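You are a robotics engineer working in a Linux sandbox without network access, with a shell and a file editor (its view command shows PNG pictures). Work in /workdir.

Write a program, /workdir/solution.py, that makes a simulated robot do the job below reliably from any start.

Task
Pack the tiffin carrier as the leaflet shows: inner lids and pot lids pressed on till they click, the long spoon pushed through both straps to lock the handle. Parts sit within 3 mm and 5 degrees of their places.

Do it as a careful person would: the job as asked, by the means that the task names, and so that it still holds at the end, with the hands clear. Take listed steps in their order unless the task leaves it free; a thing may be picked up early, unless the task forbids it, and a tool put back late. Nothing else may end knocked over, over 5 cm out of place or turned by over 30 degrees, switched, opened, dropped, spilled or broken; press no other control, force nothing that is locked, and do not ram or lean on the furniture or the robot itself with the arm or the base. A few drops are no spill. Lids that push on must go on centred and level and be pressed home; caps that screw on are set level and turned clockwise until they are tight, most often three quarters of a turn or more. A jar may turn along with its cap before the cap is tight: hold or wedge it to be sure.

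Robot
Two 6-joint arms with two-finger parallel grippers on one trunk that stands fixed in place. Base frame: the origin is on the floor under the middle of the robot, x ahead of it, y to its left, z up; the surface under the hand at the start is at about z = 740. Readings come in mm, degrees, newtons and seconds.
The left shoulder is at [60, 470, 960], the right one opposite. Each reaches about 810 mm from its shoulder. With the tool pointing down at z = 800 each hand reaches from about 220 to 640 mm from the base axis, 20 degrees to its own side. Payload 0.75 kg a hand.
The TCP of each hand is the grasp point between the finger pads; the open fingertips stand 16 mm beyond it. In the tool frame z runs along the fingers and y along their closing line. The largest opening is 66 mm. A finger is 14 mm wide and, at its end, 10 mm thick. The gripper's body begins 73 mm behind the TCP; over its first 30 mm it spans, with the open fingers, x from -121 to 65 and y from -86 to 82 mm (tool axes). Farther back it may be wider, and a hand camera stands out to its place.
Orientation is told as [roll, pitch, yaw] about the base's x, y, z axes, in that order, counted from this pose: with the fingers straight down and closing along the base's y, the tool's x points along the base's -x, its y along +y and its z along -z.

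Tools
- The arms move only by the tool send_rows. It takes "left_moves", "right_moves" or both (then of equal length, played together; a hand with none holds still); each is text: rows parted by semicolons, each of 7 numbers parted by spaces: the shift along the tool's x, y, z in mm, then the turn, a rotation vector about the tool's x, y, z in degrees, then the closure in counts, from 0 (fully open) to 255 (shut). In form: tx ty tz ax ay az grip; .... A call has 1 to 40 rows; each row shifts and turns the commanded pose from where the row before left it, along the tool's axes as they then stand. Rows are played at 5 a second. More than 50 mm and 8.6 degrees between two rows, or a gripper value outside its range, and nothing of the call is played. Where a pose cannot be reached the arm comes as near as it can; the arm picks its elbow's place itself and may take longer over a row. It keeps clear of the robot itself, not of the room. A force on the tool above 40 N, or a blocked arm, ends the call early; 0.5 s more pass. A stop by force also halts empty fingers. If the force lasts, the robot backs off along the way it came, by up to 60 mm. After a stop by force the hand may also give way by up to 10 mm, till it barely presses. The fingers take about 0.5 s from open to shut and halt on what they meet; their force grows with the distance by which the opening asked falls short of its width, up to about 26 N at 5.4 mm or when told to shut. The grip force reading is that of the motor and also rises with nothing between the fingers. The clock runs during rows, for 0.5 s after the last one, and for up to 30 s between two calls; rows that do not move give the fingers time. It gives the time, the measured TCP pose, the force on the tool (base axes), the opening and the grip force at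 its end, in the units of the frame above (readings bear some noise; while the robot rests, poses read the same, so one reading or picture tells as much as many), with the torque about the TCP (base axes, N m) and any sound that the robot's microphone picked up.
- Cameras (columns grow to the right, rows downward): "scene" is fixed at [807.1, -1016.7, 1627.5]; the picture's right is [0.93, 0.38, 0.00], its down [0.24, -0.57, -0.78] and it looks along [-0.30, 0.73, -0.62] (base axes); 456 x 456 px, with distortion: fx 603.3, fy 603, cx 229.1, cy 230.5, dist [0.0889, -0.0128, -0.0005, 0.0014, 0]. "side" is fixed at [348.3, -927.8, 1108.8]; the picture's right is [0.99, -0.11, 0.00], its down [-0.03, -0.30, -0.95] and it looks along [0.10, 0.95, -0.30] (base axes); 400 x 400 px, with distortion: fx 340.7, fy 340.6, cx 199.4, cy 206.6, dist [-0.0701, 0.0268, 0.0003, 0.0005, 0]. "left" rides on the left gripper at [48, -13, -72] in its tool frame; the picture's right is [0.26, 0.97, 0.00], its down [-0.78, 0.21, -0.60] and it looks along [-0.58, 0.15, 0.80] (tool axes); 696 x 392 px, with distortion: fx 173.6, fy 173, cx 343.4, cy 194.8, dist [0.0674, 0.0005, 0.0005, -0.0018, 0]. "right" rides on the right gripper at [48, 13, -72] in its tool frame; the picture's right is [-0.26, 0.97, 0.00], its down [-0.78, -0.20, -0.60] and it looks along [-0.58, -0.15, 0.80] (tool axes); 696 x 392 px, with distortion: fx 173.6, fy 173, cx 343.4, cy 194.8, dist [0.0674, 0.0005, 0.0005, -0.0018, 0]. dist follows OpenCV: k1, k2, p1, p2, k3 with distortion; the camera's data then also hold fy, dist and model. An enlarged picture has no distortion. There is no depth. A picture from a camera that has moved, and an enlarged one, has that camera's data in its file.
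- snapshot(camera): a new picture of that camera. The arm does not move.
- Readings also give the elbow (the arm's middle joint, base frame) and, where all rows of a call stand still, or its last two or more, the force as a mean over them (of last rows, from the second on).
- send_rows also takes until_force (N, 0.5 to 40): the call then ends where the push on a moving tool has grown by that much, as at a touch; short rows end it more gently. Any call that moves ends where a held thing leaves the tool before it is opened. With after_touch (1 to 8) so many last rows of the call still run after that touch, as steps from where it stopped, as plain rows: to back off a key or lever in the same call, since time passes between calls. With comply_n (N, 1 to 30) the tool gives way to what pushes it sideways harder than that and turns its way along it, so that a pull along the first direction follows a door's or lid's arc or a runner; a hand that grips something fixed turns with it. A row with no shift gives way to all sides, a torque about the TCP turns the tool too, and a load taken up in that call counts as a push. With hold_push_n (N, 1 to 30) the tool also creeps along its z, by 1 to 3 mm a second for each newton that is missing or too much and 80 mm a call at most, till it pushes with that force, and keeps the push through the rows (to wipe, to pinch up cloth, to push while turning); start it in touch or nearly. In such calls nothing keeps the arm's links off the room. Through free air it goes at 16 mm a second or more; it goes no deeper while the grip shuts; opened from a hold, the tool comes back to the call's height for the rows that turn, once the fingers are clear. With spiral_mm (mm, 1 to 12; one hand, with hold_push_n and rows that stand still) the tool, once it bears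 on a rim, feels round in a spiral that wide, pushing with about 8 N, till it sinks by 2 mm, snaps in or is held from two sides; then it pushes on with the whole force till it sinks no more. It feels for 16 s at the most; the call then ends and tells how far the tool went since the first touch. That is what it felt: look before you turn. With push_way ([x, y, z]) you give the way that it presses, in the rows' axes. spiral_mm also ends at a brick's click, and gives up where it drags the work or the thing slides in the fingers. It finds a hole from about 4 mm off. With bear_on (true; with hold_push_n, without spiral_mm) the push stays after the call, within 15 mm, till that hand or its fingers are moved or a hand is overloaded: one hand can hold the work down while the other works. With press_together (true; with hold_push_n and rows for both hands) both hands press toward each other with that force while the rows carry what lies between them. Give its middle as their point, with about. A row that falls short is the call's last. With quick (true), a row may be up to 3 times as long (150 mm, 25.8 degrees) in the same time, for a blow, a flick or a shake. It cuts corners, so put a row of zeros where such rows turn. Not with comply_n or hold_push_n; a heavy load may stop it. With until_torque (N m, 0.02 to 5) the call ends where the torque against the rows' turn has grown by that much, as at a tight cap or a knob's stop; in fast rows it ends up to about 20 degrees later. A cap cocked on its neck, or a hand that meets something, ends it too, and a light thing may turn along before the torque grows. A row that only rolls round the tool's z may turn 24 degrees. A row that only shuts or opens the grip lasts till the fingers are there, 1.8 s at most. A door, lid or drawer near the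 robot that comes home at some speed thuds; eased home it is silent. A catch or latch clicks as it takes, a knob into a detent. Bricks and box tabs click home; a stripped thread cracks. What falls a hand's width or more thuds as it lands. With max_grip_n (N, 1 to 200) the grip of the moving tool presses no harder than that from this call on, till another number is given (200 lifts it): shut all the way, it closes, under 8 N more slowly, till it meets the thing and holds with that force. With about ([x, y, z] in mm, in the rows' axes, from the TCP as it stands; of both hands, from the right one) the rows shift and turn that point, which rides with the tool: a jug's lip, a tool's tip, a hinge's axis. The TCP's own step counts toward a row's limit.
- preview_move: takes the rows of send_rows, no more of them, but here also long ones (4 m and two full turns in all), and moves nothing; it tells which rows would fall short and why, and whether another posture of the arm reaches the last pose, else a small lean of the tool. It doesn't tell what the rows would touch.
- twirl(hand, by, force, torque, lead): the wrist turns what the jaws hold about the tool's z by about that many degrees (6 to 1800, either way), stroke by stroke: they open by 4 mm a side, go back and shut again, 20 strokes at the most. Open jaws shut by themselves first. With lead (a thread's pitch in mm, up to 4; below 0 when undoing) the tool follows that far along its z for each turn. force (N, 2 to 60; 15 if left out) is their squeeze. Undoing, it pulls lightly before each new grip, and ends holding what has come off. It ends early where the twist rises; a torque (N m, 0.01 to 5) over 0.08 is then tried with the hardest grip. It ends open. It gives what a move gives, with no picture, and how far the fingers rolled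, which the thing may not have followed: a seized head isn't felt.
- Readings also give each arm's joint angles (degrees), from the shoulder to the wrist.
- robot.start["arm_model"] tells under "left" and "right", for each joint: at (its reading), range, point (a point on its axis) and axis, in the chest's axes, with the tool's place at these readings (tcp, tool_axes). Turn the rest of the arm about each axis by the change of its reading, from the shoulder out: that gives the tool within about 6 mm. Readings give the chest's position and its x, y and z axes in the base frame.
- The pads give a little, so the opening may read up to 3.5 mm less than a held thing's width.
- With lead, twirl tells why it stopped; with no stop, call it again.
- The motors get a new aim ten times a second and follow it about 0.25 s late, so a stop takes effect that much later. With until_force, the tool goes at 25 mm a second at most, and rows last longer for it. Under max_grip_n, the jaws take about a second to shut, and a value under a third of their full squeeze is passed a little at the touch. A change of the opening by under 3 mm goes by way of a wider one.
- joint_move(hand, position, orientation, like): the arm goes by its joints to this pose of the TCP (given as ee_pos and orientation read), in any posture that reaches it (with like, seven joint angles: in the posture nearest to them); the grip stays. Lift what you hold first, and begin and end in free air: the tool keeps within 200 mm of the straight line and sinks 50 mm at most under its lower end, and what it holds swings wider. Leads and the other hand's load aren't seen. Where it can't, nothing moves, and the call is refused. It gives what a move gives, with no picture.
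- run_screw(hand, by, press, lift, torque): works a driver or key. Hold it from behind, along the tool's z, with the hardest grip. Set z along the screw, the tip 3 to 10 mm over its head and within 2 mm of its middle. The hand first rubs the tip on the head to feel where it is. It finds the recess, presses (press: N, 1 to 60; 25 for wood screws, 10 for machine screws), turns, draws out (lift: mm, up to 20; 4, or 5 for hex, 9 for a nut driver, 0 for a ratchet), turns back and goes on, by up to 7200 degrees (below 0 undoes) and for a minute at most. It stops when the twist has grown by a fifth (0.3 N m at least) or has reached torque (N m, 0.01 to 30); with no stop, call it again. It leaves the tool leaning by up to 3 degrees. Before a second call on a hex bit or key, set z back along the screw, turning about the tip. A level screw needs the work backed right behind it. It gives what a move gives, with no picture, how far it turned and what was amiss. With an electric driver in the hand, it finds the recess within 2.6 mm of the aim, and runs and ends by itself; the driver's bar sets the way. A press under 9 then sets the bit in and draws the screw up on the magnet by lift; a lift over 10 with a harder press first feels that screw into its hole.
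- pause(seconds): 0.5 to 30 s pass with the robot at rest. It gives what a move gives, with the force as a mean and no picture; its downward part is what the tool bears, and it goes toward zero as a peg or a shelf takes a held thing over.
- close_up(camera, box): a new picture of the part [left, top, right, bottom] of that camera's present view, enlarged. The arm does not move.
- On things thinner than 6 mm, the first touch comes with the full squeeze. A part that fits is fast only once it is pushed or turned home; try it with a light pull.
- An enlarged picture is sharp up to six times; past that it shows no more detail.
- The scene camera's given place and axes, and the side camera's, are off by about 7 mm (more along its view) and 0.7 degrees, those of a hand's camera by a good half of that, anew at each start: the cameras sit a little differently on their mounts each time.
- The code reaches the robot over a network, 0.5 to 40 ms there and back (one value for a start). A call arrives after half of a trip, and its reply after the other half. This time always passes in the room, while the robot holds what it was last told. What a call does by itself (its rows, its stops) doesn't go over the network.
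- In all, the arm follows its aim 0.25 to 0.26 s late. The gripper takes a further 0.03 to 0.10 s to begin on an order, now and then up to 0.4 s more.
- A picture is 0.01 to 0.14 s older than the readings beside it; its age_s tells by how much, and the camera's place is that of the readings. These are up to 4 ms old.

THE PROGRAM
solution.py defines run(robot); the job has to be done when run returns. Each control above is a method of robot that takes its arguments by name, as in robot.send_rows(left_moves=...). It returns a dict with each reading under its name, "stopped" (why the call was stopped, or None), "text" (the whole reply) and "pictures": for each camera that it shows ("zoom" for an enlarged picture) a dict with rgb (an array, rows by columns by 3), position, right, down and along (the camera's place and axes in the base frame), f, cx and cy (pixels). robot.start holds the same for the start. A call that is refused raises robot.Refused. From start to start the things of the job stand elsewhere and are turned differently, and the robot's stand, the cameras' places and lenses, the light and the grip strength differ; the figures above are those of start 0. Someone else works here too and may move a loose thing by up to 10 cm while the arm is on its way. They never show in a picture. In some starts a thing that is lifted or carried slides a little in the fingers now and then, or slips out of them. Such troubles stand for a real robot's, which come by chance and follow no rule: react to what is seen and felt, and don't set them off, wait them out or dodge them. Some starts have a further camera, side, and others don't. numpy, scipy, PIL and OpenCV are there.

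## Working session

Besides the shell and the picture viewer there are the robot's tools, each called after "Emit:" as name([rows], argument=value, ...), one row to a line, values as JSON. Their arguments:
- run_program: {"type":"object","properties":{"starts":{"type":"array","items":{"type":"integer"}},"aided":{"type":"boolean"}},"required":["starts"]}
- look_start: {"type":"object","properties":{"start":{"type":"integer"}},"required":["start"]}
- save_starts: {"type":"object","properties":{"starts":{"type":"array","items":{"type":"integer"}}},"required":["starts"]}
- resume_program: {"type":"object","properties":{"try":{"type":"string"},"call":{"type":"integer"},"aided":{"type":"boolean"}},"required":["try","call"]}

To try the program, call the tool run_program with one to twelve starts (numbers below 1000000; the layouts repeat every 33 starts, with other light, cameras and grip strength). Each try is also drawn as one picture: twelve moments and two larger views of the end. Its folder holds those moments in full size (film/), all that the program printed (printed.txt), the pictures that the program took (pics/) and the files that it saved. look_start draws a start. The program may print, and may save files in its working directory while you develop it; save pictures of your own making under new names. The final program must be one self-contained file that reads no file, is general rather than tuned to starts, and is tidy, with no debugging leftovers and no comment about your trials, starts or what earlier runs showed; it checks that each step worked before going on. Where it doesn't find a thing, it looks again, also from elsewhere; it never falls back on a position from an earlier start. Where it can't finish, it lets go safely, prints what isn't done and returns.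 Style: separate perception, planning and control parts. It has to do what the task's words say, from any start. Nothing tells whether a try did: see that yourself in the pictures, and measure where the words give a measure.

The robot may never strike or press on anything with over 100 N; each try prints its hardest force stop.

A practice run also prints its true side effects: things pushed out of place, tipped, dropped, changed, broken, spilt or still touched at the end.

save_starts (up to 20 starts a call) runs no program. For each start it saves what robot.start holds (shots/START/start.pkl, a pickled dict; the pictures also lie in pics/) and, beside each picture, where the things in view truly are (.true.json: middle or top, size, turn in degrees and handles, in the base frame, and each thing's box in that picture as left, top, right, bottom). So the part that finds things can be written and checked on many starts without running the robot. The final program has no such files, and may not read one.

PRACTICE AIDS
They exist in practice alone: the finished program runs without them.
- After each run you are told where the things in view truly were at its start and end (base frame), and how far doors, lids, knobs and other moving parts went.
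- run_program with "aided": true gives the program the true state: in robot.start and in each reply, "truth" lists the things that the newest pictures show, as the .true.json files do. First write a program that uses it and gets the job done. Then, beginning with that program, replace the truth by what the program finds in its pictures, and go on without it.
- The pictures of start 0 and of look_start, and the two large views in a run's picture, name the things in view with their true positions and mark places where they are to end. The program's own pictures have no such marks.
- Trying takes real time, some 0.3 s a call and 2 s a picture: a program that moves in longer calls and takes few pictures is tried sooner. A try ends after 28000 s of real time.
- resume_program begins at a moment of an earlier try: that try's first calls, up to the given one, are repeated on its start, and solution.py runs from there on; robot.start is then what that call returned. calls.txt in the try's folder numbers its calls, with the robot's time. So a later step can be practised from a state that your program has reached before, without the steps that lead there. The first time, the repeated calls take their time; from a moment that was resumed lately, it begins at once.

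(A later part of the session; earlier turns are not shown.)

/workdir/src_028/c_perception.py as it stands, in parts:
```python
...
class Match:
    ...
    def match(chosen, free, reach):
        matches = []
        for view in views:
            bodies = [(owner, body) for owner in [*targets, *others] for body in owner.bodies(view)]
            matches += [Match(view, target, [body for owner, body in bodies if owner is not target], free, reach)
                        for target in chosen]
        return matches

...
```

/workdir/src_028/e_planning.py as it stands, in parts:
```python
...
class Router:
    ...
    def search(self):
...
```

```bash
cd /workdir; cat dev/logger.py; cat dev/lg.sh; ls runs | tail -20; head -c 3000 runs/028_start8/log.txt
```

```text
# ---------------- development log ----------------
import pickle,time,traceback
np.set_printoptions(linewidth=220,suppress=True,precision=1)
LOG=open('log.txt','w'); EV=[]; G={'truth':{},'n':0,'pics':0}
def say(*a):
    print('[%d %.0f]'%(G['n'],G['job'].link.readings['t']),*a,file=LOG,flush=True)
def f1(v): return '('+' '.join('%.1f'%x for x in np.ravel(v))+')'
def tru(thing,near=None):
    c=[t for t in G.get('now') or [] if NAME.get(t['name'],t['name']) in (thing.name,thing.kind)]
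    if not c: return None
    ref=thing.place if near is None else near
    t=min(c,key=lambda t:norm(np.array(t['centre'])-ref)); p=np.array(t['centre'],float)
    if thing.kind=='frame': p[2]=750
    elif thing.kind!='spoon': p[2]-=thing.shape.height/2
    return p,t
def mid(thing,T=None):
    T=thing.pose if T is None else T
    if thing.kind=='frame': return T[:3,3]
    return T[:3,3] if thing.kind=='spoon' else apply(T,[0,0,thing.shape.height/2])-[0,0,thing.shape.height/2]
def wrapm(cls,name,before=None,after=None):
    old=getattr(cls,name)
    def new(self,*a,**k):
        if before: before(self,*a,**k)
        r=old(self,*a,**k)
        if after:
            try: after(self,r,*a,**k)
            except Exception: say('logger',traceback.format_exc()[-300:])
        return r
    setattr(cls,name,new)
class Spy:
    def __init__(s,robot): s.robot=robot; s.start=robot.start; s.Refused=robot.Refused
    def send_rows(s,**k): return s.robot.send_rows(**k)
    def close_up(s,camera,box):
        r=s.robot.close_up(camera=camera,box=box); G['n']+=1; G['pics']+=1; p=r['pictures']['zoom']; p['index']=G['pics']
        G['now']=(G.get('now') or [])*G.get('fresh',0)+(r.get('truth') or []); G['fresh']=1
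        EV.append(('pic',G['n'],dict({k:v for k,v in p.items() if k!='rgb'},cam=camera,truth=r.get('truth'))))
        return r
def _play(self,r,side,rows):
    G['n']+=1; G['fresh']=0
    if r or self.readings.get('heard'): say('   !!',r,self.readings.get('heard'))
wrapm(Link,'play',after=_play)
def _vinit(self,r,picture,*a,**k): self.index=picture['index']
wrapm(View,'read',after=_vinit)
NM={id(v):k for k,v in SHAPES.items()}
def _winit(w,r,picture,camera,views,doubt=1): w.idle=[vrec(v) for v in views[1:]]
wrapm(Watch,'__init__',after=_winit)
def vrec(v): return dict(index=v.index,camera=v.camera(),idle=v.idle) if isinstance(v,Watch) else dict(index=v.index,opening=v.opening,error=v.model.error.copy(),told=v.model.told_mount)
def state(t): return [(x.name,x.kind,x.pose.copy(),x.packed,x.closed) for x in t.things]
def tag(t): return '%s%d/%d'%('' if t.found else 'FAIL',t.seen,100*t.agreement)
_follow=follow
def follow(views,parts,start,spread,others,pivot,guesses=()):
    t=_follow(views,parts,start,spread,others,pivot,guesses); T=t.pose() if t.found else None
    EV.append(('follow',G['n'],dict(views=[vrec(v) for v in views],parts=[(NM[id(s)],p) for s,p in parts],start=start,spread=spread,pivot=pivot,out=T,others=[([(NM[id(s)],p) for s,p in o.parts],o.pose()) for o in others],step=G['job'].steps[0].name)))
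    G.setdefault('fits',[]).append(tag(t)); return t
def _watch(j,r,view,thing): G['watches']=[vrec(w) for w in r]
wrapm(Job,'watch',after=_watch)
def _sight0(j,views,thing,all_round=False): G.pop('watches',None); G['pend']=dict(views=[vrec(v) for v in views],before=state(j.table),board=j.table.board,thing=j.table.things.index(thing),step=j.step.name)
def _sight(j,r,views,thing,all_round=False):
    if 'watches' in G and len(views)==2: G['pend']['views']+=G['watches']
    else: G.pop('pend')
wrapm(Job,'sight_carrier',before=_sight0,after=_sight)
def _see(t,r,views,thing,spread,pivot=None,watches=(),guesses=()):
    e=G.pop('pend',None)
    if e: e.update(spread=spread,pivot=pivot,after=state(t)); EV.append(('round',G['n'],e)); G['fits'].append('='+tag(r)); G['seen']=thing.pose.copy()
wrapm(Table,'see',after=_see)
_gone=gone_along
def gone_along(*a):
    r=_gone(*a); say('     carrier went',r); return r
wrapm(Table,'lines_up',after=lambda t,r,w,*a: G.setdefault('fits',[]).append('W%s%.0f'%('' if r else 'FAIL',norm(apply(twist(w.model.error),apply(inv(w.camera()),t.frame.place))-apply(inv(w.camera()),t.frame.place)))))
wrapm(Table,'take_stock',before=lambda t,views,step: EV.append(('stock',G['n'],dict(views=[vrec(v) for v in views],before=state(t),board=t.board,step=step.name))))
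def _route(r,out):
    if out is None: EV.append(('noway',G['n'],dict(things=state(G['job'].table),board=r.room.board,side=r.side,ends=r.poses(r.ends),opening=r.opening,load=r.load and (NM[id(r.load[0])],r.load[1]),held=G['job'].hold and G['job'].table.things.index(G['job'].hold.thing)))); say('   no way',f1(r.end_rooms))
    elif r.load: say('     route',len(out),'high',int((np.array([(T@r.load[1])[2,3] for T in out])>820).sum()))
wrapm(Router,'route',after=_route)
def fits(): return ' '.join(G.pop('fits',[])[-7:])
def _survey(j,r):
    say('survey missing',r,'board',f1(j.table.board[:2,3]),*[h[0]+f1(deg(a.model.error[:6]))+f1(a.model.error[9:12]) for h,a in j.arms.items()])
    say('   ',' '.join('%s%s%s'%(t.name,f1(t.place),'^%d'%deg(lean_of(t.pose)) if lean_of(t.pose)>.04 else '') for t in j.table.things))
wrapm(Job,'survey',after=_survey)
def _pick0(j,thing,plan): say('== pick',thing.name,plan.side,'rating %.0f'%plan.rating,'tilt %.0f'%deg(lean_of(plan.pick@DOWN)),'heading %.0f>%.0f'%(deg(yaw_of(plan.pick@DOWN)),deg(yaw_of(plan.place@DOWN))),'again'*thing.packed); G['was']=thing.pose.copy()
def _hinit(h,r,arm,thing,grasp):
    s=replace(thing.shape,samples=360).symmetries()@grasp.pose; e=min((untwist(inv(T)@inv(h.inside)) for T in s),key=lambda e:norm(e[3:]))
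    say('   grasp: seen-survey',f1(thing.place-G['was'][:3,3]),'tool err',f1(e[:3]),'width',arm.width,fits()); G['in0']=h.inside
wrapm(Job,'approach',before=_pick0); wrapm(Hold,'__init__',after=_hinit)
def inhand(h):
    d=untwist(inv(G['in0'])@h.inside); G['in0']=h.inside; t=tru(h.thing,h.pose[:3,3])
    return 'hand'+f1(d[:3])+f1(deg(d[3:]))+' lean %.1f'%deg(lean_of(h.pose))+('/%s'%t[1].get('tilt') if t else '')
wrapm(Job,'lift',after=lambda j,r: say('   lifted',*((inhand(j.hold),'w',j.hold.arm.width) if r else ('SET BACK',)),fits()))
def _align(j,r,place,all_round=False,play=1):
    step=j.step; h=j.hold; fr=j.table.frame; rel=mid(h.thing,h.pose)-j.seat[:3,3]; ref=j.vessel if j.vessel and not j.vessel.closed else fr; a,b=tru(h.thing,h.pose[:3,3]),tru(ref); s=''
    if a and b:
        true=a[0]-np.r_[b[0][:2],750+step.seat[2,3]]-(0 if ref is not fr else upright(fr.pose)[:3,:3]@(inv(fr.pose)@j.seat)[:3,3]*[1,1,0]); s='ERR'+f1(rel-true)
    say('   align'+'*'*all_round,f1(rel),s,inhand(h),'fr',f1(fr.place),'%.1f %.1f'%(deg(lean_of(fr.pose)),deg(yaw_of(fr.pose))),fits())
wrapm(Job,'align',after=_align)
def _bear(a,r,goal,force=0): say('     bear %.0f'%force,f1(a.pose[:3,3]-goal[:3,3]),'F',f1(a.link.readings[a.side+'_force']))
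wrapm(Arm,'bear',after=_bear)
def _glide(a,r,goal,way,d): say('     glide',f1(a.pose[:3,3]-goal[:3,3]-way*d[-1]))
wrapm(Arm,'glide',after=_glide)
def _send0(a,commands): G['cmd']=(a,commands[-1],commands[0])
def _send(a,r,commands):
    d=separation(forward(a.side,a.command),forward(a.side,a.joints))[0]
    if d>G.get('lagmax',18): G['lagmax']=d; say('     lag %.0f'%d,f1(deg(a.joints)),f1(deg(a.command-a.joints)))
wrapm(Arm,'send',before=_send0,after=_send)
def _inspect(j,r,t,arm):
    a,b=tru(t),tru(j.table.frame); fr=j.table.frame.pose; s=''; step=j.step; off=inv(fr@step.seat)@G['seen'] 
    if a and b: s='TRUE'+f1(upright(fr)[:3,:3].T@(a[0]-b[0])-step.seat[:3,3])+' tilt %s frame %s %s'%(a[1].get('tilt'),f1(b[0][:2]),b[1]['yaw'])
    say('   inspect',r,'stack',' '.join('%.0f,%.0f'%tuple(upright(fr)[:2,:2].T@(tru(x)[0]-b[0])[:2]) for x in j.table.things if x.packed and x.kind=='tier' and b and tru(x)),'|',f1(off[:3,3]),'%.1f'%deg(lean_of(off)),s,fits())
wrapm(Job,'sits',after=_inspect)
wrapm(Job,'put_down',before=lambda j,spot,plan: say('   put down at',f1(spot[:3,3])))
def _minit(m,r,text):
    say('   MISHAP',text,fits(),*(('q',f1(deg(G['cmd'][0].joints)),'first',f1(deg(G['cmd'][2])),'last',f1(deg(G['cmd'][1])),'F',f1(G['job'].link.readings[G['cmd'][0].side+'_force'])) if 'stopped' in text else ())); G['mis']=G.get('mis',0)+1
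    if G['mis']>7: raise Abort()
Mishap.__init__=lambda self,text:(Exception.__init__(self,text),_minit(self,None,text))[0]
wrapm(Job,'__init__',after=lambda j,r,robot: G.update(job=j))
class Abort(BaseException): pass
def traced(name):
    old=getattr(Job,name)
    def new(self,*a):
        try: return old(self,*a)
        except Mishap: raise
        except Exception:
            say('   BUG',traceback.format_exc()[-900:]); G['mis']=G.get('mis',0)+2
            if G['mis']>7: raise Abort()
            raise
    setattr(Job,name,new)
for _n in('attempt','survey','let_go'): traced(_n)
_run=run
def run(robot):
    try: _run(Spy(robot))
    except Abort: print('aborted')
    except Exception: print(traceback.format_exc()[-700:])
    finally: pickle.dump(EV,open('events.pkl','wb')); say('end cpu %.0f'%time.process_time())
#!/bin/bash
# lg.sh run 'from pattern' lines
grep -v -E "^\S+ \S+     [a-z]" /workdir/runs/$1/log.txt | grep -m1 -A${3:-400} -E "$2" | cut -c1-210 | sed 's/  */ /g'
026_start9
027_start19
027_start2
027_start23
027_start28
027_start30
027_start31
028_start1
028_start11
028_start13
028_start14
028_start15
028_start17
028_start20
028_start21
028_start30
028_start5
028_start6
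028_start8
029_start1
[37 66] survey missing [] board (461.8 -84.9) l(0.5 -0.0 0.1 -2.4 -0.8 -0.1)(-2.7 3.2 3.2) r(0.6 0.4 0.4 -3.8 -0.7 4.4)(0.4 3.7 -5.4)
[37 66]     rasam tier(556.3 270.3 750.9) dal tier(610.1 66.8 751.8) rice tier(550.1 -245.8 750.8) empty tier(400.5 -245.2 751.4) carrier lid(572.0 -85.7 752.0) inner lid(349.2 269.8 751.8) inner lid(405.0 105.5 751.2) frame(416.7 -84.4 751.2) pot lid(428.6 -349.2 751.9) pot lid(464.0 -505.7 751.9) cashew pot(608.9 -513.6 750.8)^2 spice pot(539.9 -354.4 751.1) rest(313.3 -58.3 748.9) spoon(313.9 -75.4 769.3)^12 handle(334.0 -384.6 750.5)
[37 66] == pick rice tier right rating 29 tilt 1 heading 60>90 
[48 115]      glide (-0.6 -0.9 -2.3)
[49 116]    grasp: seen-survey (-1.0 -0.3 -0.3) tool err (1.2 -0.2 2.3) width 2.4 149/95 284/94
[50 117]      lag 22 (28.9 41.5 74.9 4.2 64.5 -35.2) (0.1 -2.4 0.3 0.0 -0.7 0.2)
[51 119]    MISHAP the rice tier is not in the fingers 
[52 120]    !! stopped in row 1 (right hand): the held thing left the tool; the commanded pose is now the measured one None
[52 120]    MISHAP stopped in row 1 (right hand): the held thing left the tool; the commanded pose is now the measured one  q (29.1 38.0 73.7 4.1 67.1 -35.1) first (29.0 36.8 74.3 4.2 66.8 -34.9) last (29.0 36.8 74.3 4.2 66.8 -34.9) F (3.0 1.3 0.5)
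[89 182] survey missing [] board (461.8 -84.9) l(0.5 -0.0 0.1 -2.4 -0.8 -0.1)(-2.7 3.2 3.2) r(0.6 0.4 0.4 -3.8 -0.7 4.4)(0.4 3.7 -5.4)
[89 182]     frame(417.1 -84.2 751.1) rasam tier(556.2 270.4 750.5) dal tier(610.7 67.0 750.5) rice tier(546.6 -238.8 749.9) empty tier(400.6 -244.6 750.8) carrier lid(572.2 -85.7 751.3) inner lid(349.0 269.8 751.7) inner lid(404.1 106.2 751.9) pot lid(428.5 -349.1 751.2) pot lid(464.5 -505.9 750.6) cashew pot(608.6 -513.5 751.1)^3 spice pot(540.2 -354.3 750.3) rest(313.3 -57.6 748.9) spoon(313.8 -75.2 768.3)^5 handle(333.9 -384.3 750.6)
[89 182] == pick rice tier right rating 29 tilt 7 heading 60>90 
[94 215]    MISHAP the rice tier is not where it was 1534/82 147/95 FAIL282/58
[131 278] survey missing [] board (461.8 -84.9) l(0.5 -0.0 0.1 -2.4 -0.8 -0.1)(-2.7 3.2 3.2) r(0.6 0.4 0.4 -3.8 -0.7 4.4)(0.4 3.7 -5.4)
[131 278]     frame(416.8 -83.9 751.2) rasam tier(555.8 270.2 751.3) dal tier(609.8 67.9 751.9) rice tier(562.0 -265.3 750.2) empty tier(400.3 -245.2 750.8) carrier lid(571.8 -85.0 750.9) inner lid(349.1 269.8 752.2) inner lid(404.2 106.7 752.9) pot lid(428.7 -349.1 751.1) pot lid(464.4 -505.7 751.0) cashew pot(608.5 -513.2 752.2)^4 spice pot(539.8 -354.9 750.2) rest(313.3 -57.4 749.9) spoon(313.8 -75.3 768.6)^9 handle(334.0 -384.3 750.7)
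[131 278] == pick rice tier right rating 27 tilt 1 heading 60>89 
[141 318]      glide (0.5 -0.2 -0.1)
[142 319]    grasp: seen-survey (-1.5 0.3 -0.1) tool err (0.0 -0.4 0.3) width 2.6 1537/75 149/97 283/96
[145 322]    lifted hand(-0.8 -0.3 0.2)(-0.3 0.3 -0.3) lean 0.6/0 w 2.6 92/80
[145 322]      route 49 high 39
[148 329]    align (-128.4 2.9 52.8) ERR(-2.4 0.9 1.8) hand(-0.3 0.2 0.1)(0.4 0.2 -0.2) lean 0.9/1 f
```

```bash
cd /workdir; cat dev/rep.py dev/insp.py dev/rel.py
```

```text
# replay of logged fits
exec(open('/workdir/dev/pv.py').read())
import pickle,glob,re
class Run:
    def __init__(s,name):
        s.name=name; s.d='/workdir/runs/'+name; s.ev=pickle.load(open(s.d+'/events.pkl','rb'))
        s.files=sorted(glob.glob(s.d+'/pics/*zoom.png'),key=lambda f:int(re.findall(r'(\d+)_zoom',f)[0]))
        s.pics={e['index']:e for k,n,e in s.ev if k=='pic'}
        for kind in('follow','round','stock','noway'): setattr(s,kind,[(n,e) for k,n,e in s.ev if k==kind])
    def views(s,recs):
        out=[]; models={}; idle=[]
        for d in recs:
            p=dict(s.pics[d['index']]); p['rgb']=cv2.imread(s.files[d['index']-1])[...,::-1]
            if 'camera' in d:
                if 'idle' in d: idle=s.views(d['idle'])
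                elif p['cam']!='scene': idle=s.views([dict([x for x in s.stock[0][1]['views'] if s.pics[x['index']]['cam']==p['cam']][0],index=d['index'],opening=28)])
                v=Watch(p,d['camera'],[own,*idle])
            else:
                m=models.setdefault(p['cam'],ArmModel(p['cam'],d['told'])); m.error=d['error'].copy(); own=v=View(p,m,d['opening'])
            v.index=d['index']; v.truth=p['truth']; v.cam=p['cam']; out.append(v)
        return out
    def case(s,e):
        return s.views(e['views']),[(SHAPES[k],p) for k,p in e['parts']],[Target([(SHAPES[k],p) for k,p in ps],T,np.zeros(6)) for ps,T in e['others']]
def table_of(e,key='before'):
    t=Table(e['board']); t.things=[Thing(n,k,T.copy(),p,c) for n,k,T,p,c in e[key]]; return t
def shown(views,t,others):
    return [Match(v,t,[b for o in others for b in o.bodies(v)],[t],6) for v in views]
def drawn(views,table,which=lambda t:True):
    ms=[m for th in table.things if which(th) for m in shown(views,single(th.shape,th.pose,np.zeros(6)),table.blockers(th))]
    return [draw(v,ms) for v in views]

def all_round(t,views,watches,th,spread,pivot,step=None,guesses=()):
    j=Job.__new__(Job); j.table=t; j.watch=lambda v,x:watches; j.steps=[s for s in leaflet() if s.name==step] or leaflet()
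    return t.see(views,th,spread,pivot,j.sight_carrier(views,th,True),guesses)
import sys,re,glob,numpy as np
np.set_printoptions(precision=1,suppress=True,linewidth=200)
rows={}; per={}
for f in sorted(glob.glob('/workdir/runs/%s_start*/log.txt'%sys.argv[1])):
    s=re.findall(r'start(\d+)',f)[0]
    for l in open(f):
        m=re.search(r'== pick (.*?) (left|right) rating',l)
        if m: name,side=m[1],m[2]
        m=re.search(r'inspect (\w+).*\| \((\S+) (\S+) \S+\).*TRUE\((\S+) (\S+) ',l)
        if m:
            k='pot lid' if 'pot' in name and 'lid' in name else name.split()[-1] if 'lid' not in name else name
            v=np.array(m.groups()[1:],float); rows.setdefault((k,side),[]).append(np.r_[v,m[1]=='True']); per.setdefault((s,side),[]).append(v[:2]-v[2:])
for k,v in sorted(rows.items()):
    v=np.array(v); e=v[:,:2]-v[:,2:4]; a=v[v[:,4]>0]
    print('%-24s n%3d rej%2d'%(k,len(v),(v[:,4]==0).sum()),'est-true mean',e.mean(0),'sd',e.std(0),'| true mean',a[:,2:4].mean(0),'sd',a[:,2:4].std(0),'| est mean',a[:,:2].mean(0),'sd',a[:,:2].std(0))
print(' '.join('%s%s%s'%(k[0],k[1][0],np.mean(v,0)) for k,v in per.items()))
import sys,re,glob,numpy as np
rows={}
for f in sorted(glob.glob('/workdir/runs/%s_start*/log.txt'%sys.argv[1])):
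    s=re.findall(r'start(\d+)',f)[0]; bear=err=None
    for l in open(f):
        m=re.search(r'== pick (.*?) (left|right) rating \S+ tilt (\S+) heading (\S+)>(\S+) ?(again)?',l)
        if m: name,side,tilt,h=m[1],m[2],m[3],float(m[4] if m[6] else m[5]); bear=None
        m=re.search(r'ERR\((\S+) (\S+)',l)
        if m: err=np.array([float(m[1]),float(m[2])])
        m=re.search(r'bear \S+ \((\S+) (\S+) (\S+)\) F \((\S+) (\S+) (\S+)\)',l)
        if m: bear=np.array([float(m[1]),float(m[2])]); F=float(m[6])
        m=re.search(r'inspect (\w+).*\| \((\S+) (\S+) \S+\).*TRUE\((\S+) (\S+) .*frame \(.*\) (\S+)',l)
        if m and bear is not None:
            y=np.radians(float(m[6])); R=np.array([[np.cos(y),-np.sin(y)],[np.sin(y),np.cos(y)]])
            if s=='22': R=-R
            true=R@[float(m[4]),float(m[5])]; d=true-bear+err; c=np.array([-np.sin(np.radians(h)),np.cos(np.radians(h))])
            k='pot lid' if 'pot' in name and 'lid' in name else name.split()[-1] if 'lid' not in name else name
            rows.setdefault((k,side),[]).append((s,np.linalg.norm(true),d,d@c,d@[c[1],-c[0]],F))
            bear=None
for k,v in sorted(rows.items()):
    D=np.array([r[2] for r in v]); print(k,len(v),'final rms %.1f max %.1f'%(np.sqrt(np.mean([r[1]**2 for r in v])),max(r[1] for r in v)),'shift mean',D.mean(0).round(1),'rms closing %.1f other %.1f'%tuple(np.sqrt(np.mean([[r[3]**2,r[4]**2] for r in v],0))))
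    if 'pot' in k[0]: print('    ',' '.join('%s:%.1f,%.1f'%(r[0],r[3],r[4]) for r in v))
```

```bash
cd /workdir; cat > /tmp/h1.py <<'E'
import re,glob,sys
for f in sorted(glob.glob('runs/%s_start*/log.txt'%sys.argv[1])):
    s=re.findall(r'start(\d+)',f)[0]
    for l in open(f):
        m=re.search(r'== pick (.*?) (left|right) rating',l)
        if m: name=m[1]
        if re.search(r'\]\s+(lifted|align)',l):
            tags=[t for t in l.split()[-4:] if re.match(r'(FAIL)?\d+/\d+$',t)]
            if tags and tags[-1].startswith('FAIL'):
                print(s,name,re.sub(r' +',' ',l.strip())[:230])
E
python3 /tmp/h1.py 028 | awk '{print}' | cut -c1-220 | grep -v "^[0-9]* spoon" | head -50; python3 /tmp/h1.py 028 | grep -c "^[0-9]* spoon"
```

```text
1 dal tier [196 360] align (-126.6 -20.5 38.2) ERR(1.3 -9.2 20.2) hand(0.0 0.0 -0.0)(0.0 0.0 -0.0) lean 1.1/12 fr (473.5 133.1 750.0) 0.0 -81.6 38/92 FAIL116/38
11 pot lid [625 983] align (0.3 1.2 0.7) ERR(-0.1 0.2 0.7) hand(0.0 0.0 0.0)(0.0 0.0 -0.0) lean 0.5/1 fr (414.8 69.6 753.4) 0.2 -90.1 163/86 FAIL10/100
11 pot lid [716 1106] align (-121.0 -3.8 47.6) ERR(-0.0 0.2 -0.4) hand(0.0 -0.1 -0.1)(-0.3 0.0 -0.0) lean 0.7/1 fr (412.3 70.7 752.3) 0.2 -91.0 255/87 72/100 FAIL0/0
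13 pot lid [469 679] align (0.5 0.8 0.9) ERR(0.3 1.2 0.9) hand(-0.0 -0.0 0.0)(0.0 -0.0 -0.0) lean 0.2/1 fr (411.4 72.2 753.2) 0.1 -90.7 150/92 FAIL14/100
13 pot lid [523 767] align (-115.2 -1.6 47.9) ERR(1.8 -0.6 0.9) hand(-0.1 -0.0 0.1)(-0.3 0.4 0.0) lean 0.7/1 fr (409.2 73.4 752.6) 0.4 -88.4 262/85 64/100 FAIL8/37
13 pot lid [540 782] align (0.6 1.3 1.2) ERR(-0.1 1.1 1.2) hand(0.0 -0.0 -0.0)(0.0 -0.0 0.0) lean 0.3/0 fr (410.5 73.1 752.7) 0.1 -88.4 102/89 FAIL16/100
14 inner lid [150 242] align (-35.7 -0.2 38.1) ERR(-1.7 -1.2 3.6) hand(-0.1 0.1 0.1)(0.0 0.1 0.0) lean 0.3/0 fr (413.7 -24.1 750.5) 0.0 -90.2 65/72 86/98 FAIL0/0
14 inner lid [233 339] align (-127.8 -1.1 33.4) ERR(1.2 0.9 1.9) hand(-0.2 -0.1 -0.0)(-0.2 -0.2 0.1) lean 0.6/1 fr (411.7 -26.3 751.3) 0.0 -88.8 52/75 82/100 FAIL15/26
14 inner lid [236 342] align (-36.0 -2.8 38.3) ERR(0.0 0.2 3.8) hand(-0.0 -0.0 0.0)(-0.0 0.1 0.0) lean 0.2/0 fr (412.0 -26.1 749.7) 0.2 -90.3 76/78 82/97 FAIL0/0
14 pot lid [480 626] align (0.7 -0.5 -0.1) ERR(0.1 -1.9 -0.1) hand(0.0 -0.0 -0.0)(0.0 0.0 0.0) lean 0.7/0 fr (413.9 -25.8 752.8) 0.2 -91.3 219/89 FAIL18/100
15 inner lid [160 241] align (-34.3 0.3 38.2) ERR(0.7 0.3 2.7) hand(-0.0 -0.0 0.1)(-0.0 -0.0 -0.1) lean 0.2/1 fr (466.4 -26.6 751.3) 0.1 -90.7 90/72 86/97 FAIL8/100
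15 inner lid [248 340] align (-126.0 8.4 33.0) ERR(2.0 0.4 1.5) hand(0.0 -0.0 -0.1)(-0.2 -0.1 0.0) lean 0.8/2 fr (465.9 -26.4 752.6) 0.2 -91.5 116/92 84/100 FAIL17/100
15 inner lid [251 342] align (-36.0 1.0 39.8) ERR(1.0 1.0 3.3) hand(0.0 -0.1 0.0)(0.1 0.0 -0.0) lean 0.3/0 fr (467.1 -26.6 750.4) 0.2 -91.6 106/68 84/98 FAIL8/100
15 pot lid [431 546] align (-115.0 4.2 43.6) ERR(2.0 0.2 2.6) hand(-0.1 0.1 0.0)(0.0 -0.1 -0.0) lean 0.9/1 fr (465.2 -27.2 751.6) 0.2 -91.5 182/68 66/100 FAIL0/0
15 pot lid [448 560] align (-1.3 -1.0 0.3) ERR(-0.1 -2.8 0.3) hand(0.0 -0.0 -0.0)(0.0 0.0 -0.0) lean 0.9/1 fr (468.6 -27.0 752.8) 0.3 -93.9 220/92 FAIL10/100
15 pot lid [503 618] align (-1.4 0.8 0.5) ERR(1.1 -1.3 0.5) hand(-0.0 -0.0 -0.0)(-0.0 0.0 -0.0) lean 0.2/0 fr (466.0 -27.0 752.4) 0.2 -92.6 121/89 FAIL16/100
17 inner lid [174 268] align (-129.4 4.3 35.5) ERR(-0.4 0.3 2.0) hand(0.1 0.0 -0.1)(-0.0 -0.0 0.0) lean 0.8/1 fr (412.5 75.3 751.7) 0.2 -90.8 FAIL19/42 86/100 FAIL19/0
17 inner lid [177 271] align (-36.8 1.3 38.2) ERR(-1.8 -0.7 3.7) hand(-0.1 -0.1 0.0)(-0.1 0.0 0.0) lean 0.5/1 fr (414.1 76.1 751.1) 0.1 -89.4 43/74 86/100 FAIL0/0
17 pot lid [537 773] align (-0.3 0.4 1.4) ERR(0.9 0.8 1.4) hand(0.0 -0.0 -0.0)(0.0 0.0 -0.0) lean 0.3/0 fr (413.8 75.0 753.1) 0.4 -90.0 159/86 FAIL18/100
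17 pot lid [591 856] align (-118.8 0.5 47.9) ERR(1.2 -0.5 -0.1) hand(0.0 -0.1 -0.1)(-0.1 -0.0 -0.0) lean 0.2/0 fr (411.3 75.2 753.4) 0.3 -91.2 246/78 72/100 FAIL6/33
20 inner lid [147 236] align (-127.9 6.0 35.1) ERR(-0.9 2.0 2.6) hand(0.1 0.0 -0.0)(-0.0 0.1 0.0) lean 1.3/2 fr (415.8 19.2 750.9) 0.4 -90.8 FAIL0/0 53/100 FAIL0/0
20 inner lid [150 239] align (-36.9 0.1 36.6) ERR(-0.9 2.1 2.1) hand(0.0 -0.1 0.1)(0.2 -0.2 -0.0) lean 0.8/1 fr (415.8 19.2 750.9) 0.4 -90.8 FAIL13/100 52/100 FAIL0/0
20 empty tier [281 396] align* (-0.4 1.6 11.1) ERR(1.4 -0.1 2.1) hand(-0.1 -0.5 -0.2)(-0.5 0.2 0.1) lean 0.9/1 fr (414.2 17.7 751.5) 0.5 -91.8 W5 W4 258/76 FAIL460/57 =464/75
20 pot lid [439 597] align (0.5 1.1 1.5) ERR(-1.3 0.5 1.5) hand(-0.0 0.0 0.0)(-0.0 -0.0 0.0) lean 0.1/1 fr (418.0 17.4 751.9) 0.1 -91.7 115/90 FAIL4/100
20 pot lid [496 661] align (-0.3 0.7 1.2) ERR(0.5 0.5 1.2) hand(0.0 -0.0 0.0)(0.0 0.0 -0.0) lean 1.1/1 fr (416.1 17.8 753.2) 0.1 -89.2 110/87 FAIL14/100
21 inner lid [142 229] align (-127.1 5.3 35.1) ERR(-0.1 0.3 2.6) hand(0.1 0.1 -0.1)(0.1 -0.0 0.0) lean 0.9/1 fr (414.6 -33.4 752.3) 0.1 -91.0 FAIL17/58 78/100 FAIL16/56
21 inner lid [145 232] align (-36.7 -1.6 40.0) ERR(-0.7 -1.6 4.5) hand(-0.1 0.1 0.0)(-0.1 0.0 0.0) lean 0.1/1 fr (415.9 -31.9 750.1) 0.0 -90.9 43/83 78/97 FAIL0/0
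21 inner lid [284 440] align (-131.2 2.6 30.8) ERR(-0.2 1.6 2.3) hand(-0.1 0.0 -0.0)(-0.1 -0.0 0.0) lean 0.9/1 fr (415.0 -34.1 752.1) 0.1 -90.4 FAIL16/50 82/100 FAIL18/33
21 inner lid [287 443] align (-35.6 0.5 40.8) ERR(-0.6 0.5 4.3) hand(-0.1 -0.1 0.1)(-0.1 -0.2 0.0) lean 0.3/0 fr (415.0 -33.1 749.8) 0.1 -89.7 52/69 82/95 FAIL0/0
21 pot lid [462 653] align (-115.3 -0.4 40.0) ERR(0.7 -0.4 1.0) hand(-0.1 -0.5 -0.2)(-1.5 0.7 0.0) lean 2.5/3 fr (413.7 -33.4 752.5) 0.4 -90.7 234/75 78/100 FAIL0/0
21 pot lid [558 769] align (-1.6 -0.4 1.5) ERR(-0.0 0.3 1.5) hand(0.0 -0.0 -0.0)(-0.0 0.0 0.0) lean 0.5/1 fr (413.4 -34.4 752.6) 0.0 -88.1 124/87 FAIL16/100
21 handle [692 934] align* (0.9 0.9 32.7) ERR(-0.1 -0.1 -0.3) hand(0.8 -0.0 0.3)(-0.0 -1.0 0.0) lean 0.8/0 fr (414.4 -34.8 752.0) 0.2 -90.2 W5 W4 60/91 FAIL677/59 =694/79
30 inner lid [161 254] align (-129.1 4.4 37.7) ERR(-0.1 0.4 1.2) hand(0.0 0.2 -0.1)(0.1 -0.2 0.0) lean 1.0/1 fr (472.7 -26.0 751.0) 0.2 -90.6 FAIL18/61 82/100 FAIL18/50
30 inner lid [164 257] align (-35.3 0.6 36.0) ERR(-0.3 0.6 0.5) hand(-0.0 0.1 -0.0)(-0.0 -0.1 0.0) lean 0.2/0 fr (472.2 -25.8 752.0) 0.1 -89.9 57/71 82/100 FAIL0/0
30 inner lid [242 347] align (-131.0 4.8 33.1) ERR(0.0 0.8 1.6) hand(-0.1 -0.1 -0.0)(-0.3 -0.0 0.1) lean 0.6/1 fr (472.6 -26.4 751.0) 0.1 -91.2 FAIL12/75 82/100 FAIL12/66
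30 inner lid [245 350] align (-36.1 1.6 38.8) ERR(-1.1 0.6 3.3) hand(-0.0 0.0 -0.1)(0.2 -0.0 -0.0) lean 0.3/0 fr (473.3 -25.7 749.9) 0.2 -94.2 66/65 82/98 FAIL0/0
30 pot lid [456 622] align (-115.2 3.8 40.5) ERR(2.8 0.8 -0.5) hand(0.1 -0.2 -0.4)(0.4 0.1 -0.0) lean 0.4/1 fr (472.1 -24.9 751.8) 0.1 -92.9 361/67 72/100 FAIL7/71
30 pot lid [473 638] align (0.6 -1.0 1.2) ERR(0.3 -1.0 1.2) hand(0.0 0.0 0.0)(-0.0 -0.0 -0.0) lean 1.1/0 fr (474.9 -24.9 752.1) 0.7 -92.1 232/91 FAIL18/100
30 pot lid [560 781] align (0.1 0.3 1.1) ERR(-1.2 -0.5 1.1) hand(-0.0 -0.0 -0.0)(0.0 -0.0 -0.0) lean 0.3/0 fr (471.9 -25.4 752.5) 0.1 -91.8 100/84 FAIL16/100
6 pot lid [623 913] align (-116.8 -6.2 48.5) ERR(2.2 -1.2 0.5) hand(-0.0 0.1 0.1)(0.2 0.0 -0.0) lean 0.8/1 fr (460.1 76.8 753.3) 0.4 -90.1 215/75 70/100 FAIL4/50
6 pot lid [640 928] align (1.3 0.5 0.6) ERR(-0.5 1.6 0.6) hand(0.0 -0.0 -0.0)(-0.0 0.0 0.0) lean 0.2/0 fr (463.0 76.4 752.2) 0.0 -89.0 122/86 FAIL16/93
8 inner lid [292 546] align (-130.6 5.3 41.7) ERR(-3.6 0.3 1.2) hand(-0.4 -0.2 -3.5)(-0.4 0.1 -0.0) lean 1.1/1 fr (417.7 -82.7 752.1) 0.1 -91.4 FAIL17/35 81/100 FAIL9/66
8 inner lid [295 549] align (-32.3 2.7 41.5) ERR(-0.3 -0.3 3.0) hand(0.0 -0.0 -0.2)(0.0 -0.3 -0.1) lean 0.4/1 fr (415.0 -83.6 749.5) 0.1 -91.0 51/92 85/97 FAIL0/0
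8 inner lid [375 643] align (-127.5 2.1 25.3) ERR(0.5 2.1 0.8) hand(-0.0 -0.1 0.0)(0.2 -0.1 0.0) lean 1.7/2 fr (417.5 -83.6 752.6) 0.1 -90.8 FAIL36/55 84/97 FAIL39/35
8 inner lid [378 646] align (-33.3 0.2 45.6) ERR(1.7 1.2 3.1) hand(-0.1 -0.0 -0.1)(-0.2 0.0 0.0) lean 0.5/0 fr (416.3 -83.0 749.9) 0.2 -91.9 56/96 84/94 FAIL0/0
8 pot lid [548 858] align* (1.9 1.3 13.3) ERR(-0.1 2.3 0.3) hand(-0.0 0.0 -0.1)(-0.9 0.9 0.0) lean 0.8/1 fr (415.2 -85.3 751.6) 0.0 -89.9 W3 W7 129/93 110/95 =107/97 FAIL0/0
8 pot lid [605 921] align (1.9 -0.7 0.3) ERR(1.3 -0.3 0.3) hand(0.0 0.0 0.0)(0.0 0.0 -0.0) lean 0.2/0 fr (415.4 -84.5 752.2) 0.1 -89.2 117/88 FAIL18/100
13
```

```bash
cd /workdir; python3 /tmp/h1.py 028 | grep "^[0-9]* spoon" | cut -c1-200; python3 dev/insp.py 028; python3 dev/rel.py 028
```

```text
11 spoon [889 1303] align* (-0.8 -35.9 -1.0) ERR(-0.0 -3.9 1.0) hand(0.0 0.0 -0.0)(-0.0 0.0 -0.0) lean 0.6/5 fr (414.6 71.6 752.9) 0.3 -90.5 W1 W3 365/74 FAIL336/57 =336/61
13 spoon [707 966] align* (-0.8 -34.2 -0.3) ERR(0.2 -1.2 1.7) hand(-0.0 0.0 -0.0)(-0.0 -0.0 -0.0) lean 0.5/1 fr (410.2 72.8 752.9) 0.3 -89.9 W3 W2 349/80 FAIL250/46 =250/64
14 spoon [729 917] align* (6.9 -156.9 -0.2) ERR(-0.8 0.1 1.8) hand(0.0 0.0 0.0)(0.0 -0.0 0.0) lean 0.8/4 fr (412.5 -27.0 751.1) 0.4 -89.3 W2 W2 405/70 FAIL349/52 =FAIL352/52
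14 spoon [750 931] align* (8.6 -156.6 -1.9) ERR(-0.7 0.4 2.1) hand(0.0 -0.0 0.0)(-0.0 -0.0 0.0) lean 0.4/4 fr (413.3 -27.2 750.8) 0.4 -88.3 W2 W3 390/67 FAIL350/52 =FAIL360/55
14 spoon [771 946] align* (10.0 -153.7 -7.0) ERR(2.8 3.3 -3.0) hand(-0.9 2.7 -3.6)(-0.9 -2.4 -0.7) lean 2.8/4 fr (413.5 -28.0 752.6) 0.4 -87.9 W1 W3 434/65 FAIL308/52 =255/71
14 spoon [851 991] align* (1.9 -33.7 -0.3) ERR(2.0 1.3 0.7) hand(0.0 -0.0 -0.0)(0.0 0.0 -0.0) lean 0.5/2 fr (415.3 -25.3 754.1) 0.6 -87.1 W4 W3 399/70 FAIL296/38 =FAIL296/38
17 spoon [826 1104] align* (0.2 -34.8 -0.4) ERR(0.9 -0.8 1.6) hand(0.0 -0.0 0.0)(0.0 -0.0 0.0) lean 0.4/1 fr (413.2 73.3 751.8) 0.5 -90.8 W3 W2 568/66 FAIL281/49 =281/74
20 spoon [656 857] align* (-4.8 -175.4 7.3) ERR(-2.3 -4.4 6.3) hand(0.0 -0.0 -0.0)(-0.0 0.0 -0.0) lean 1.0/1 fr (417.8 21.3 748.4) 0.2 -91.5 W4 W4 573/64 FAIL388/54 =FAIL402/52
21 spoon [728 981] align* (-6.0 -175.3 0.2) ERR(-2.1 0.7 0.2) hand(0.8 -0.3 -0.1)(-0.6 -0.4 0.3) lean 0.7/1 fr (414.2 -37.0 753.1) 0.5 -90.5 W3 W2 544/72 FAIL357/57 =295/75
21 spoon [764 1005] align* (0.5 -34.3 -1.1) ERR(-1.6 -1.3 -0.1) hand(0.0 -0.0 0.0)(0.0 -0.0 -0.0) lean 0.2/1 fr (413.7 -33.7 754.2) 0.1 -90.3 W4 W3 367/80 FAIL272/48 =265/68
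8 spoon [749 1086] align* (-3.6 -171.8 0.9) ERR(-3.1 2.2 3.9) hand(0.0 0.0 0.0)(-0.0 0.0 -0.0) lean 1.5/9 fr (417.5 -88.7 752.5) 0.4 -91.2 W4 W6 479/73 FAIL419/55 =FAIL421/55
8 spoon [755 1094] align* (-1.6 -155.8 1.3) ERR(-3.0 2.2 5.3) hand(0.0 0.0 0.0)(-0.0 0.0 -0.0) lean 0.3/8 fr (417.5 -87.6 751.4) 0.1 -91.0 W5 W4 473/75 FAIL403/56 =FAIL389/55
8 spoon [806 1124] align* (-0.6 -33.3 0.2) ERR(-0.8 -0.3 0.2) hand(-0.0 -0.0 0.0)(-0.0 -0.0 0.0) lean 0.3/9 fr (417.7 -87.0 751.5) 0.2 -90.3 W4 W4 353/76 FAIL310/55 =307/71
('carrier lid', 'left')  n  5 rej 0 est-true mean [-0.1 -0. ] sd [0.3 0.3] | true mean [-1.2 -0.2] sd [0.7 0.7] | est mean [-1.3 -0.2] sd [0.8 0.5]
('carrier lid', 'right') n  6 rej 1 est-true mean [0.6 0.2] sd [0.6 0.4] | true mean [-0.8 -0.8] sd [1.1 0.8] | est mean [-0.3 -0.7] sd [0.8 0.8]
('handle', 'right')      n 12 rej 2 est-true mean [2.  0.7] sd [1.8 0.8] | true mean [-0.9 -0.2] sd [0.5 0.6] | est mean [0.4 0.2] sd [1.1 0.6]
('inner lid', 'left')    n 19 rej 0 est-true mean [-0.4  0.1] sd [0.5 0.5] | true mean [-0.7 -0.7] sd [1.1 1.2] | est mean [-1.  -0.6] sd [1.1 1.1]
('inner lid', 'right')   n  1 rej 0 est-true mean [-0.4  0. ] sd [0. 0.] | true mean [ 0. -1.] sd [0. 0.] | est mean [-0.4 -1. ] sd [0. 0.]
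('pot', 'left')          n  9 rej 1 est-true mean [-0.3  0.3] sd [0.4 0.5] | true mean [-0.9 -0.3] sd [1. 1.] | est mean [-1.1 -0.1] sd [0.8 0.6]
('pot', 'right')         n 14 rej 2 est-true mean [0.1 0.2] sd [1.  0.6] | true mean [-0.6 -0.3] sd [0.7 0.8] | est mean [-0.5 -0.1] sd [0.9 0.9]
('pot lid', 'left')      n 27 rej 7 est-true mean [-0.4  0.2] sd [0.8 0.4] | true mean [-0.3 -0.4] sd [1.2 1. ] | est mean [-0.7 -0.3] sd [1. 1.]
('pot lid', 'right')     n 17 rej 7 est-true mean [0.6 0.4] sd [0.7 0.5] | true mean [-0.9 -1. ] sd [1.1 1.1] | est mean [-0.2 -0.6] sd [0.7 0.7]
('spoon', 'right')       n 18 rej 8 est-true mean [-0.2 -0.1] sd [1.1 1. ] | true mean [-0.2  0.5] sd [1.2 0.9] | est mean [-0.1  0.9] sd [1.2 0.8]
('tier', 'left')         n 26 rej 1 est-true mean [0.1 0.1] sd [0.5 0.5] | true mean [-0.6 -0.4] sd [1.1 0.9] | est mean [-0.5 -0.4] sd [0.9 0.8]
('tier', 'right')        n 19 rej 2 est-true mean [0.1 0.1] sd [0.9 0.6] | true mean [-0.1 -0.2] sd [0.6 0.6] | est mean [-0.2 -0. ] sd [0.8 0.7]
1r[-0.6 -0.1] 11r[1.4 0.2] 11l[0.2 0.2] 13r[0.3 0.3] 13l[-0.2  0.3] 14r[0.6 0.4] 14l[0.  0.3] 15r[1.8 0.7] 15l[0.3 0.1] 17r[0.8 0.9] 17l[-0.1  0.2] 20r[-0.5  0.3] 20l[-0.7  0.1] 21r[-0.3 -0.1] 21l[-0.4  0.2] 30r[ 0.3 -0.5] 30l[ 0.1 -0.1] 5r[0.7 0. ] 6r[-0.1  0.2] 6l[-0.8 -0.2] 8r[ 0.4 -0. ] 8l[ 0.  -0.1]
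('carrier lid', 'left') 5 final rms 1.6 max 2.2 shift mean [-0.2  0.7] rms closing 0.7 other 0.5
('carrier lid', 'right') 5 final rms 1.8 max 3.6 shift mean [-0.9  0.1] rms closing 0.6 other 0.9
('handle', 'right') 11 final rms 1.2 max 2.0 shift mean [-0.4 -0.6] rms closing 1.2 other 1.3
('inner lid', 'left') 18 final rms 1.9 max 2.8 shift mean [-0.3  0.4] rms closing 1.2 other 1.2
('inner lid', 'right') 1 final rms 1.0 max 1.0 shift mean [-0.3  1. ] rms closing 1.0 other 0.3
('pot', 'left') 8 final rms 1.7 max 2.3 shift mean [-0.4  0.7] rms closing 0.6 other 0.9
     11:-0.5,-0.3 11:0.2,0.2 13:0.7,-1.5 13:0.7,-0.6 17:0.4,-1.3 17:0.5,-0.2 6:1.1,-1.2 6:0.4,-0.7
('pot', 'right') 13 final rms 1.4 max 3.0 shift mean [-0.   0.3] rms closing 0.9 other 0.8
     14:0.3,0.2 14:0.3,1.5 14:1.4,-0.6 15:-1.1,0.2 15:1.5,1.3 20:-0.3,1.7 20:-1.2,0.1 21:-0.2,0.4 21:1.1,0.7 30:-0.6,0.1 30:0.5,-0.3 8:1.2,-0.0 8:0.5,0.4
('pot lid', 'left') 15 final rms 2.0 max 3.8 shift mean [-0.2  0.5] rms closing 1.0 other 1.6
     11:-0.3,-2.2 11:-1.4,-0.9 11:-0.1,-1.6 13:0.1,-2.3 13:1.8,-0.3 15:0.7,-2.0 17:1.5,-3.5 17:-1.1,1.5 17:1.2,1.9 20:1.3,1.0 20:0.3,1.4 21:0.2,0.8 30:-1.4,0.3 6:-0.9,-0.7 6:-0.1,-0.3
('pot lid', 'right') 13 final rms 2.5 max 4.7 shift mean [-1.   0.1] rms closing 0.9 other 1.1
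     14:0.6,-0.5 14:0.9,-1.0 14:1.8,-0.8 14:1.0,0.5 15:0.7,-1.3 15:0.6,0.5 20:0.4,-0.1 21:-0.7,-1.6 21:1.5,-2.7 21:0.2,-0.4 30:1.3,-0.8 8:0.2,-0.4 8:0.7,-0.5
('tier', 'left') 25 final rms 1.6 max 2.8 shift mean [ 0.4 -0. ] rms closing 0.8 other 1.0
('tier', 'right') 18 final rms 1.2 max 3.6 shift mean [0.5 0.4] rms closing 0.9 other 1.2
```

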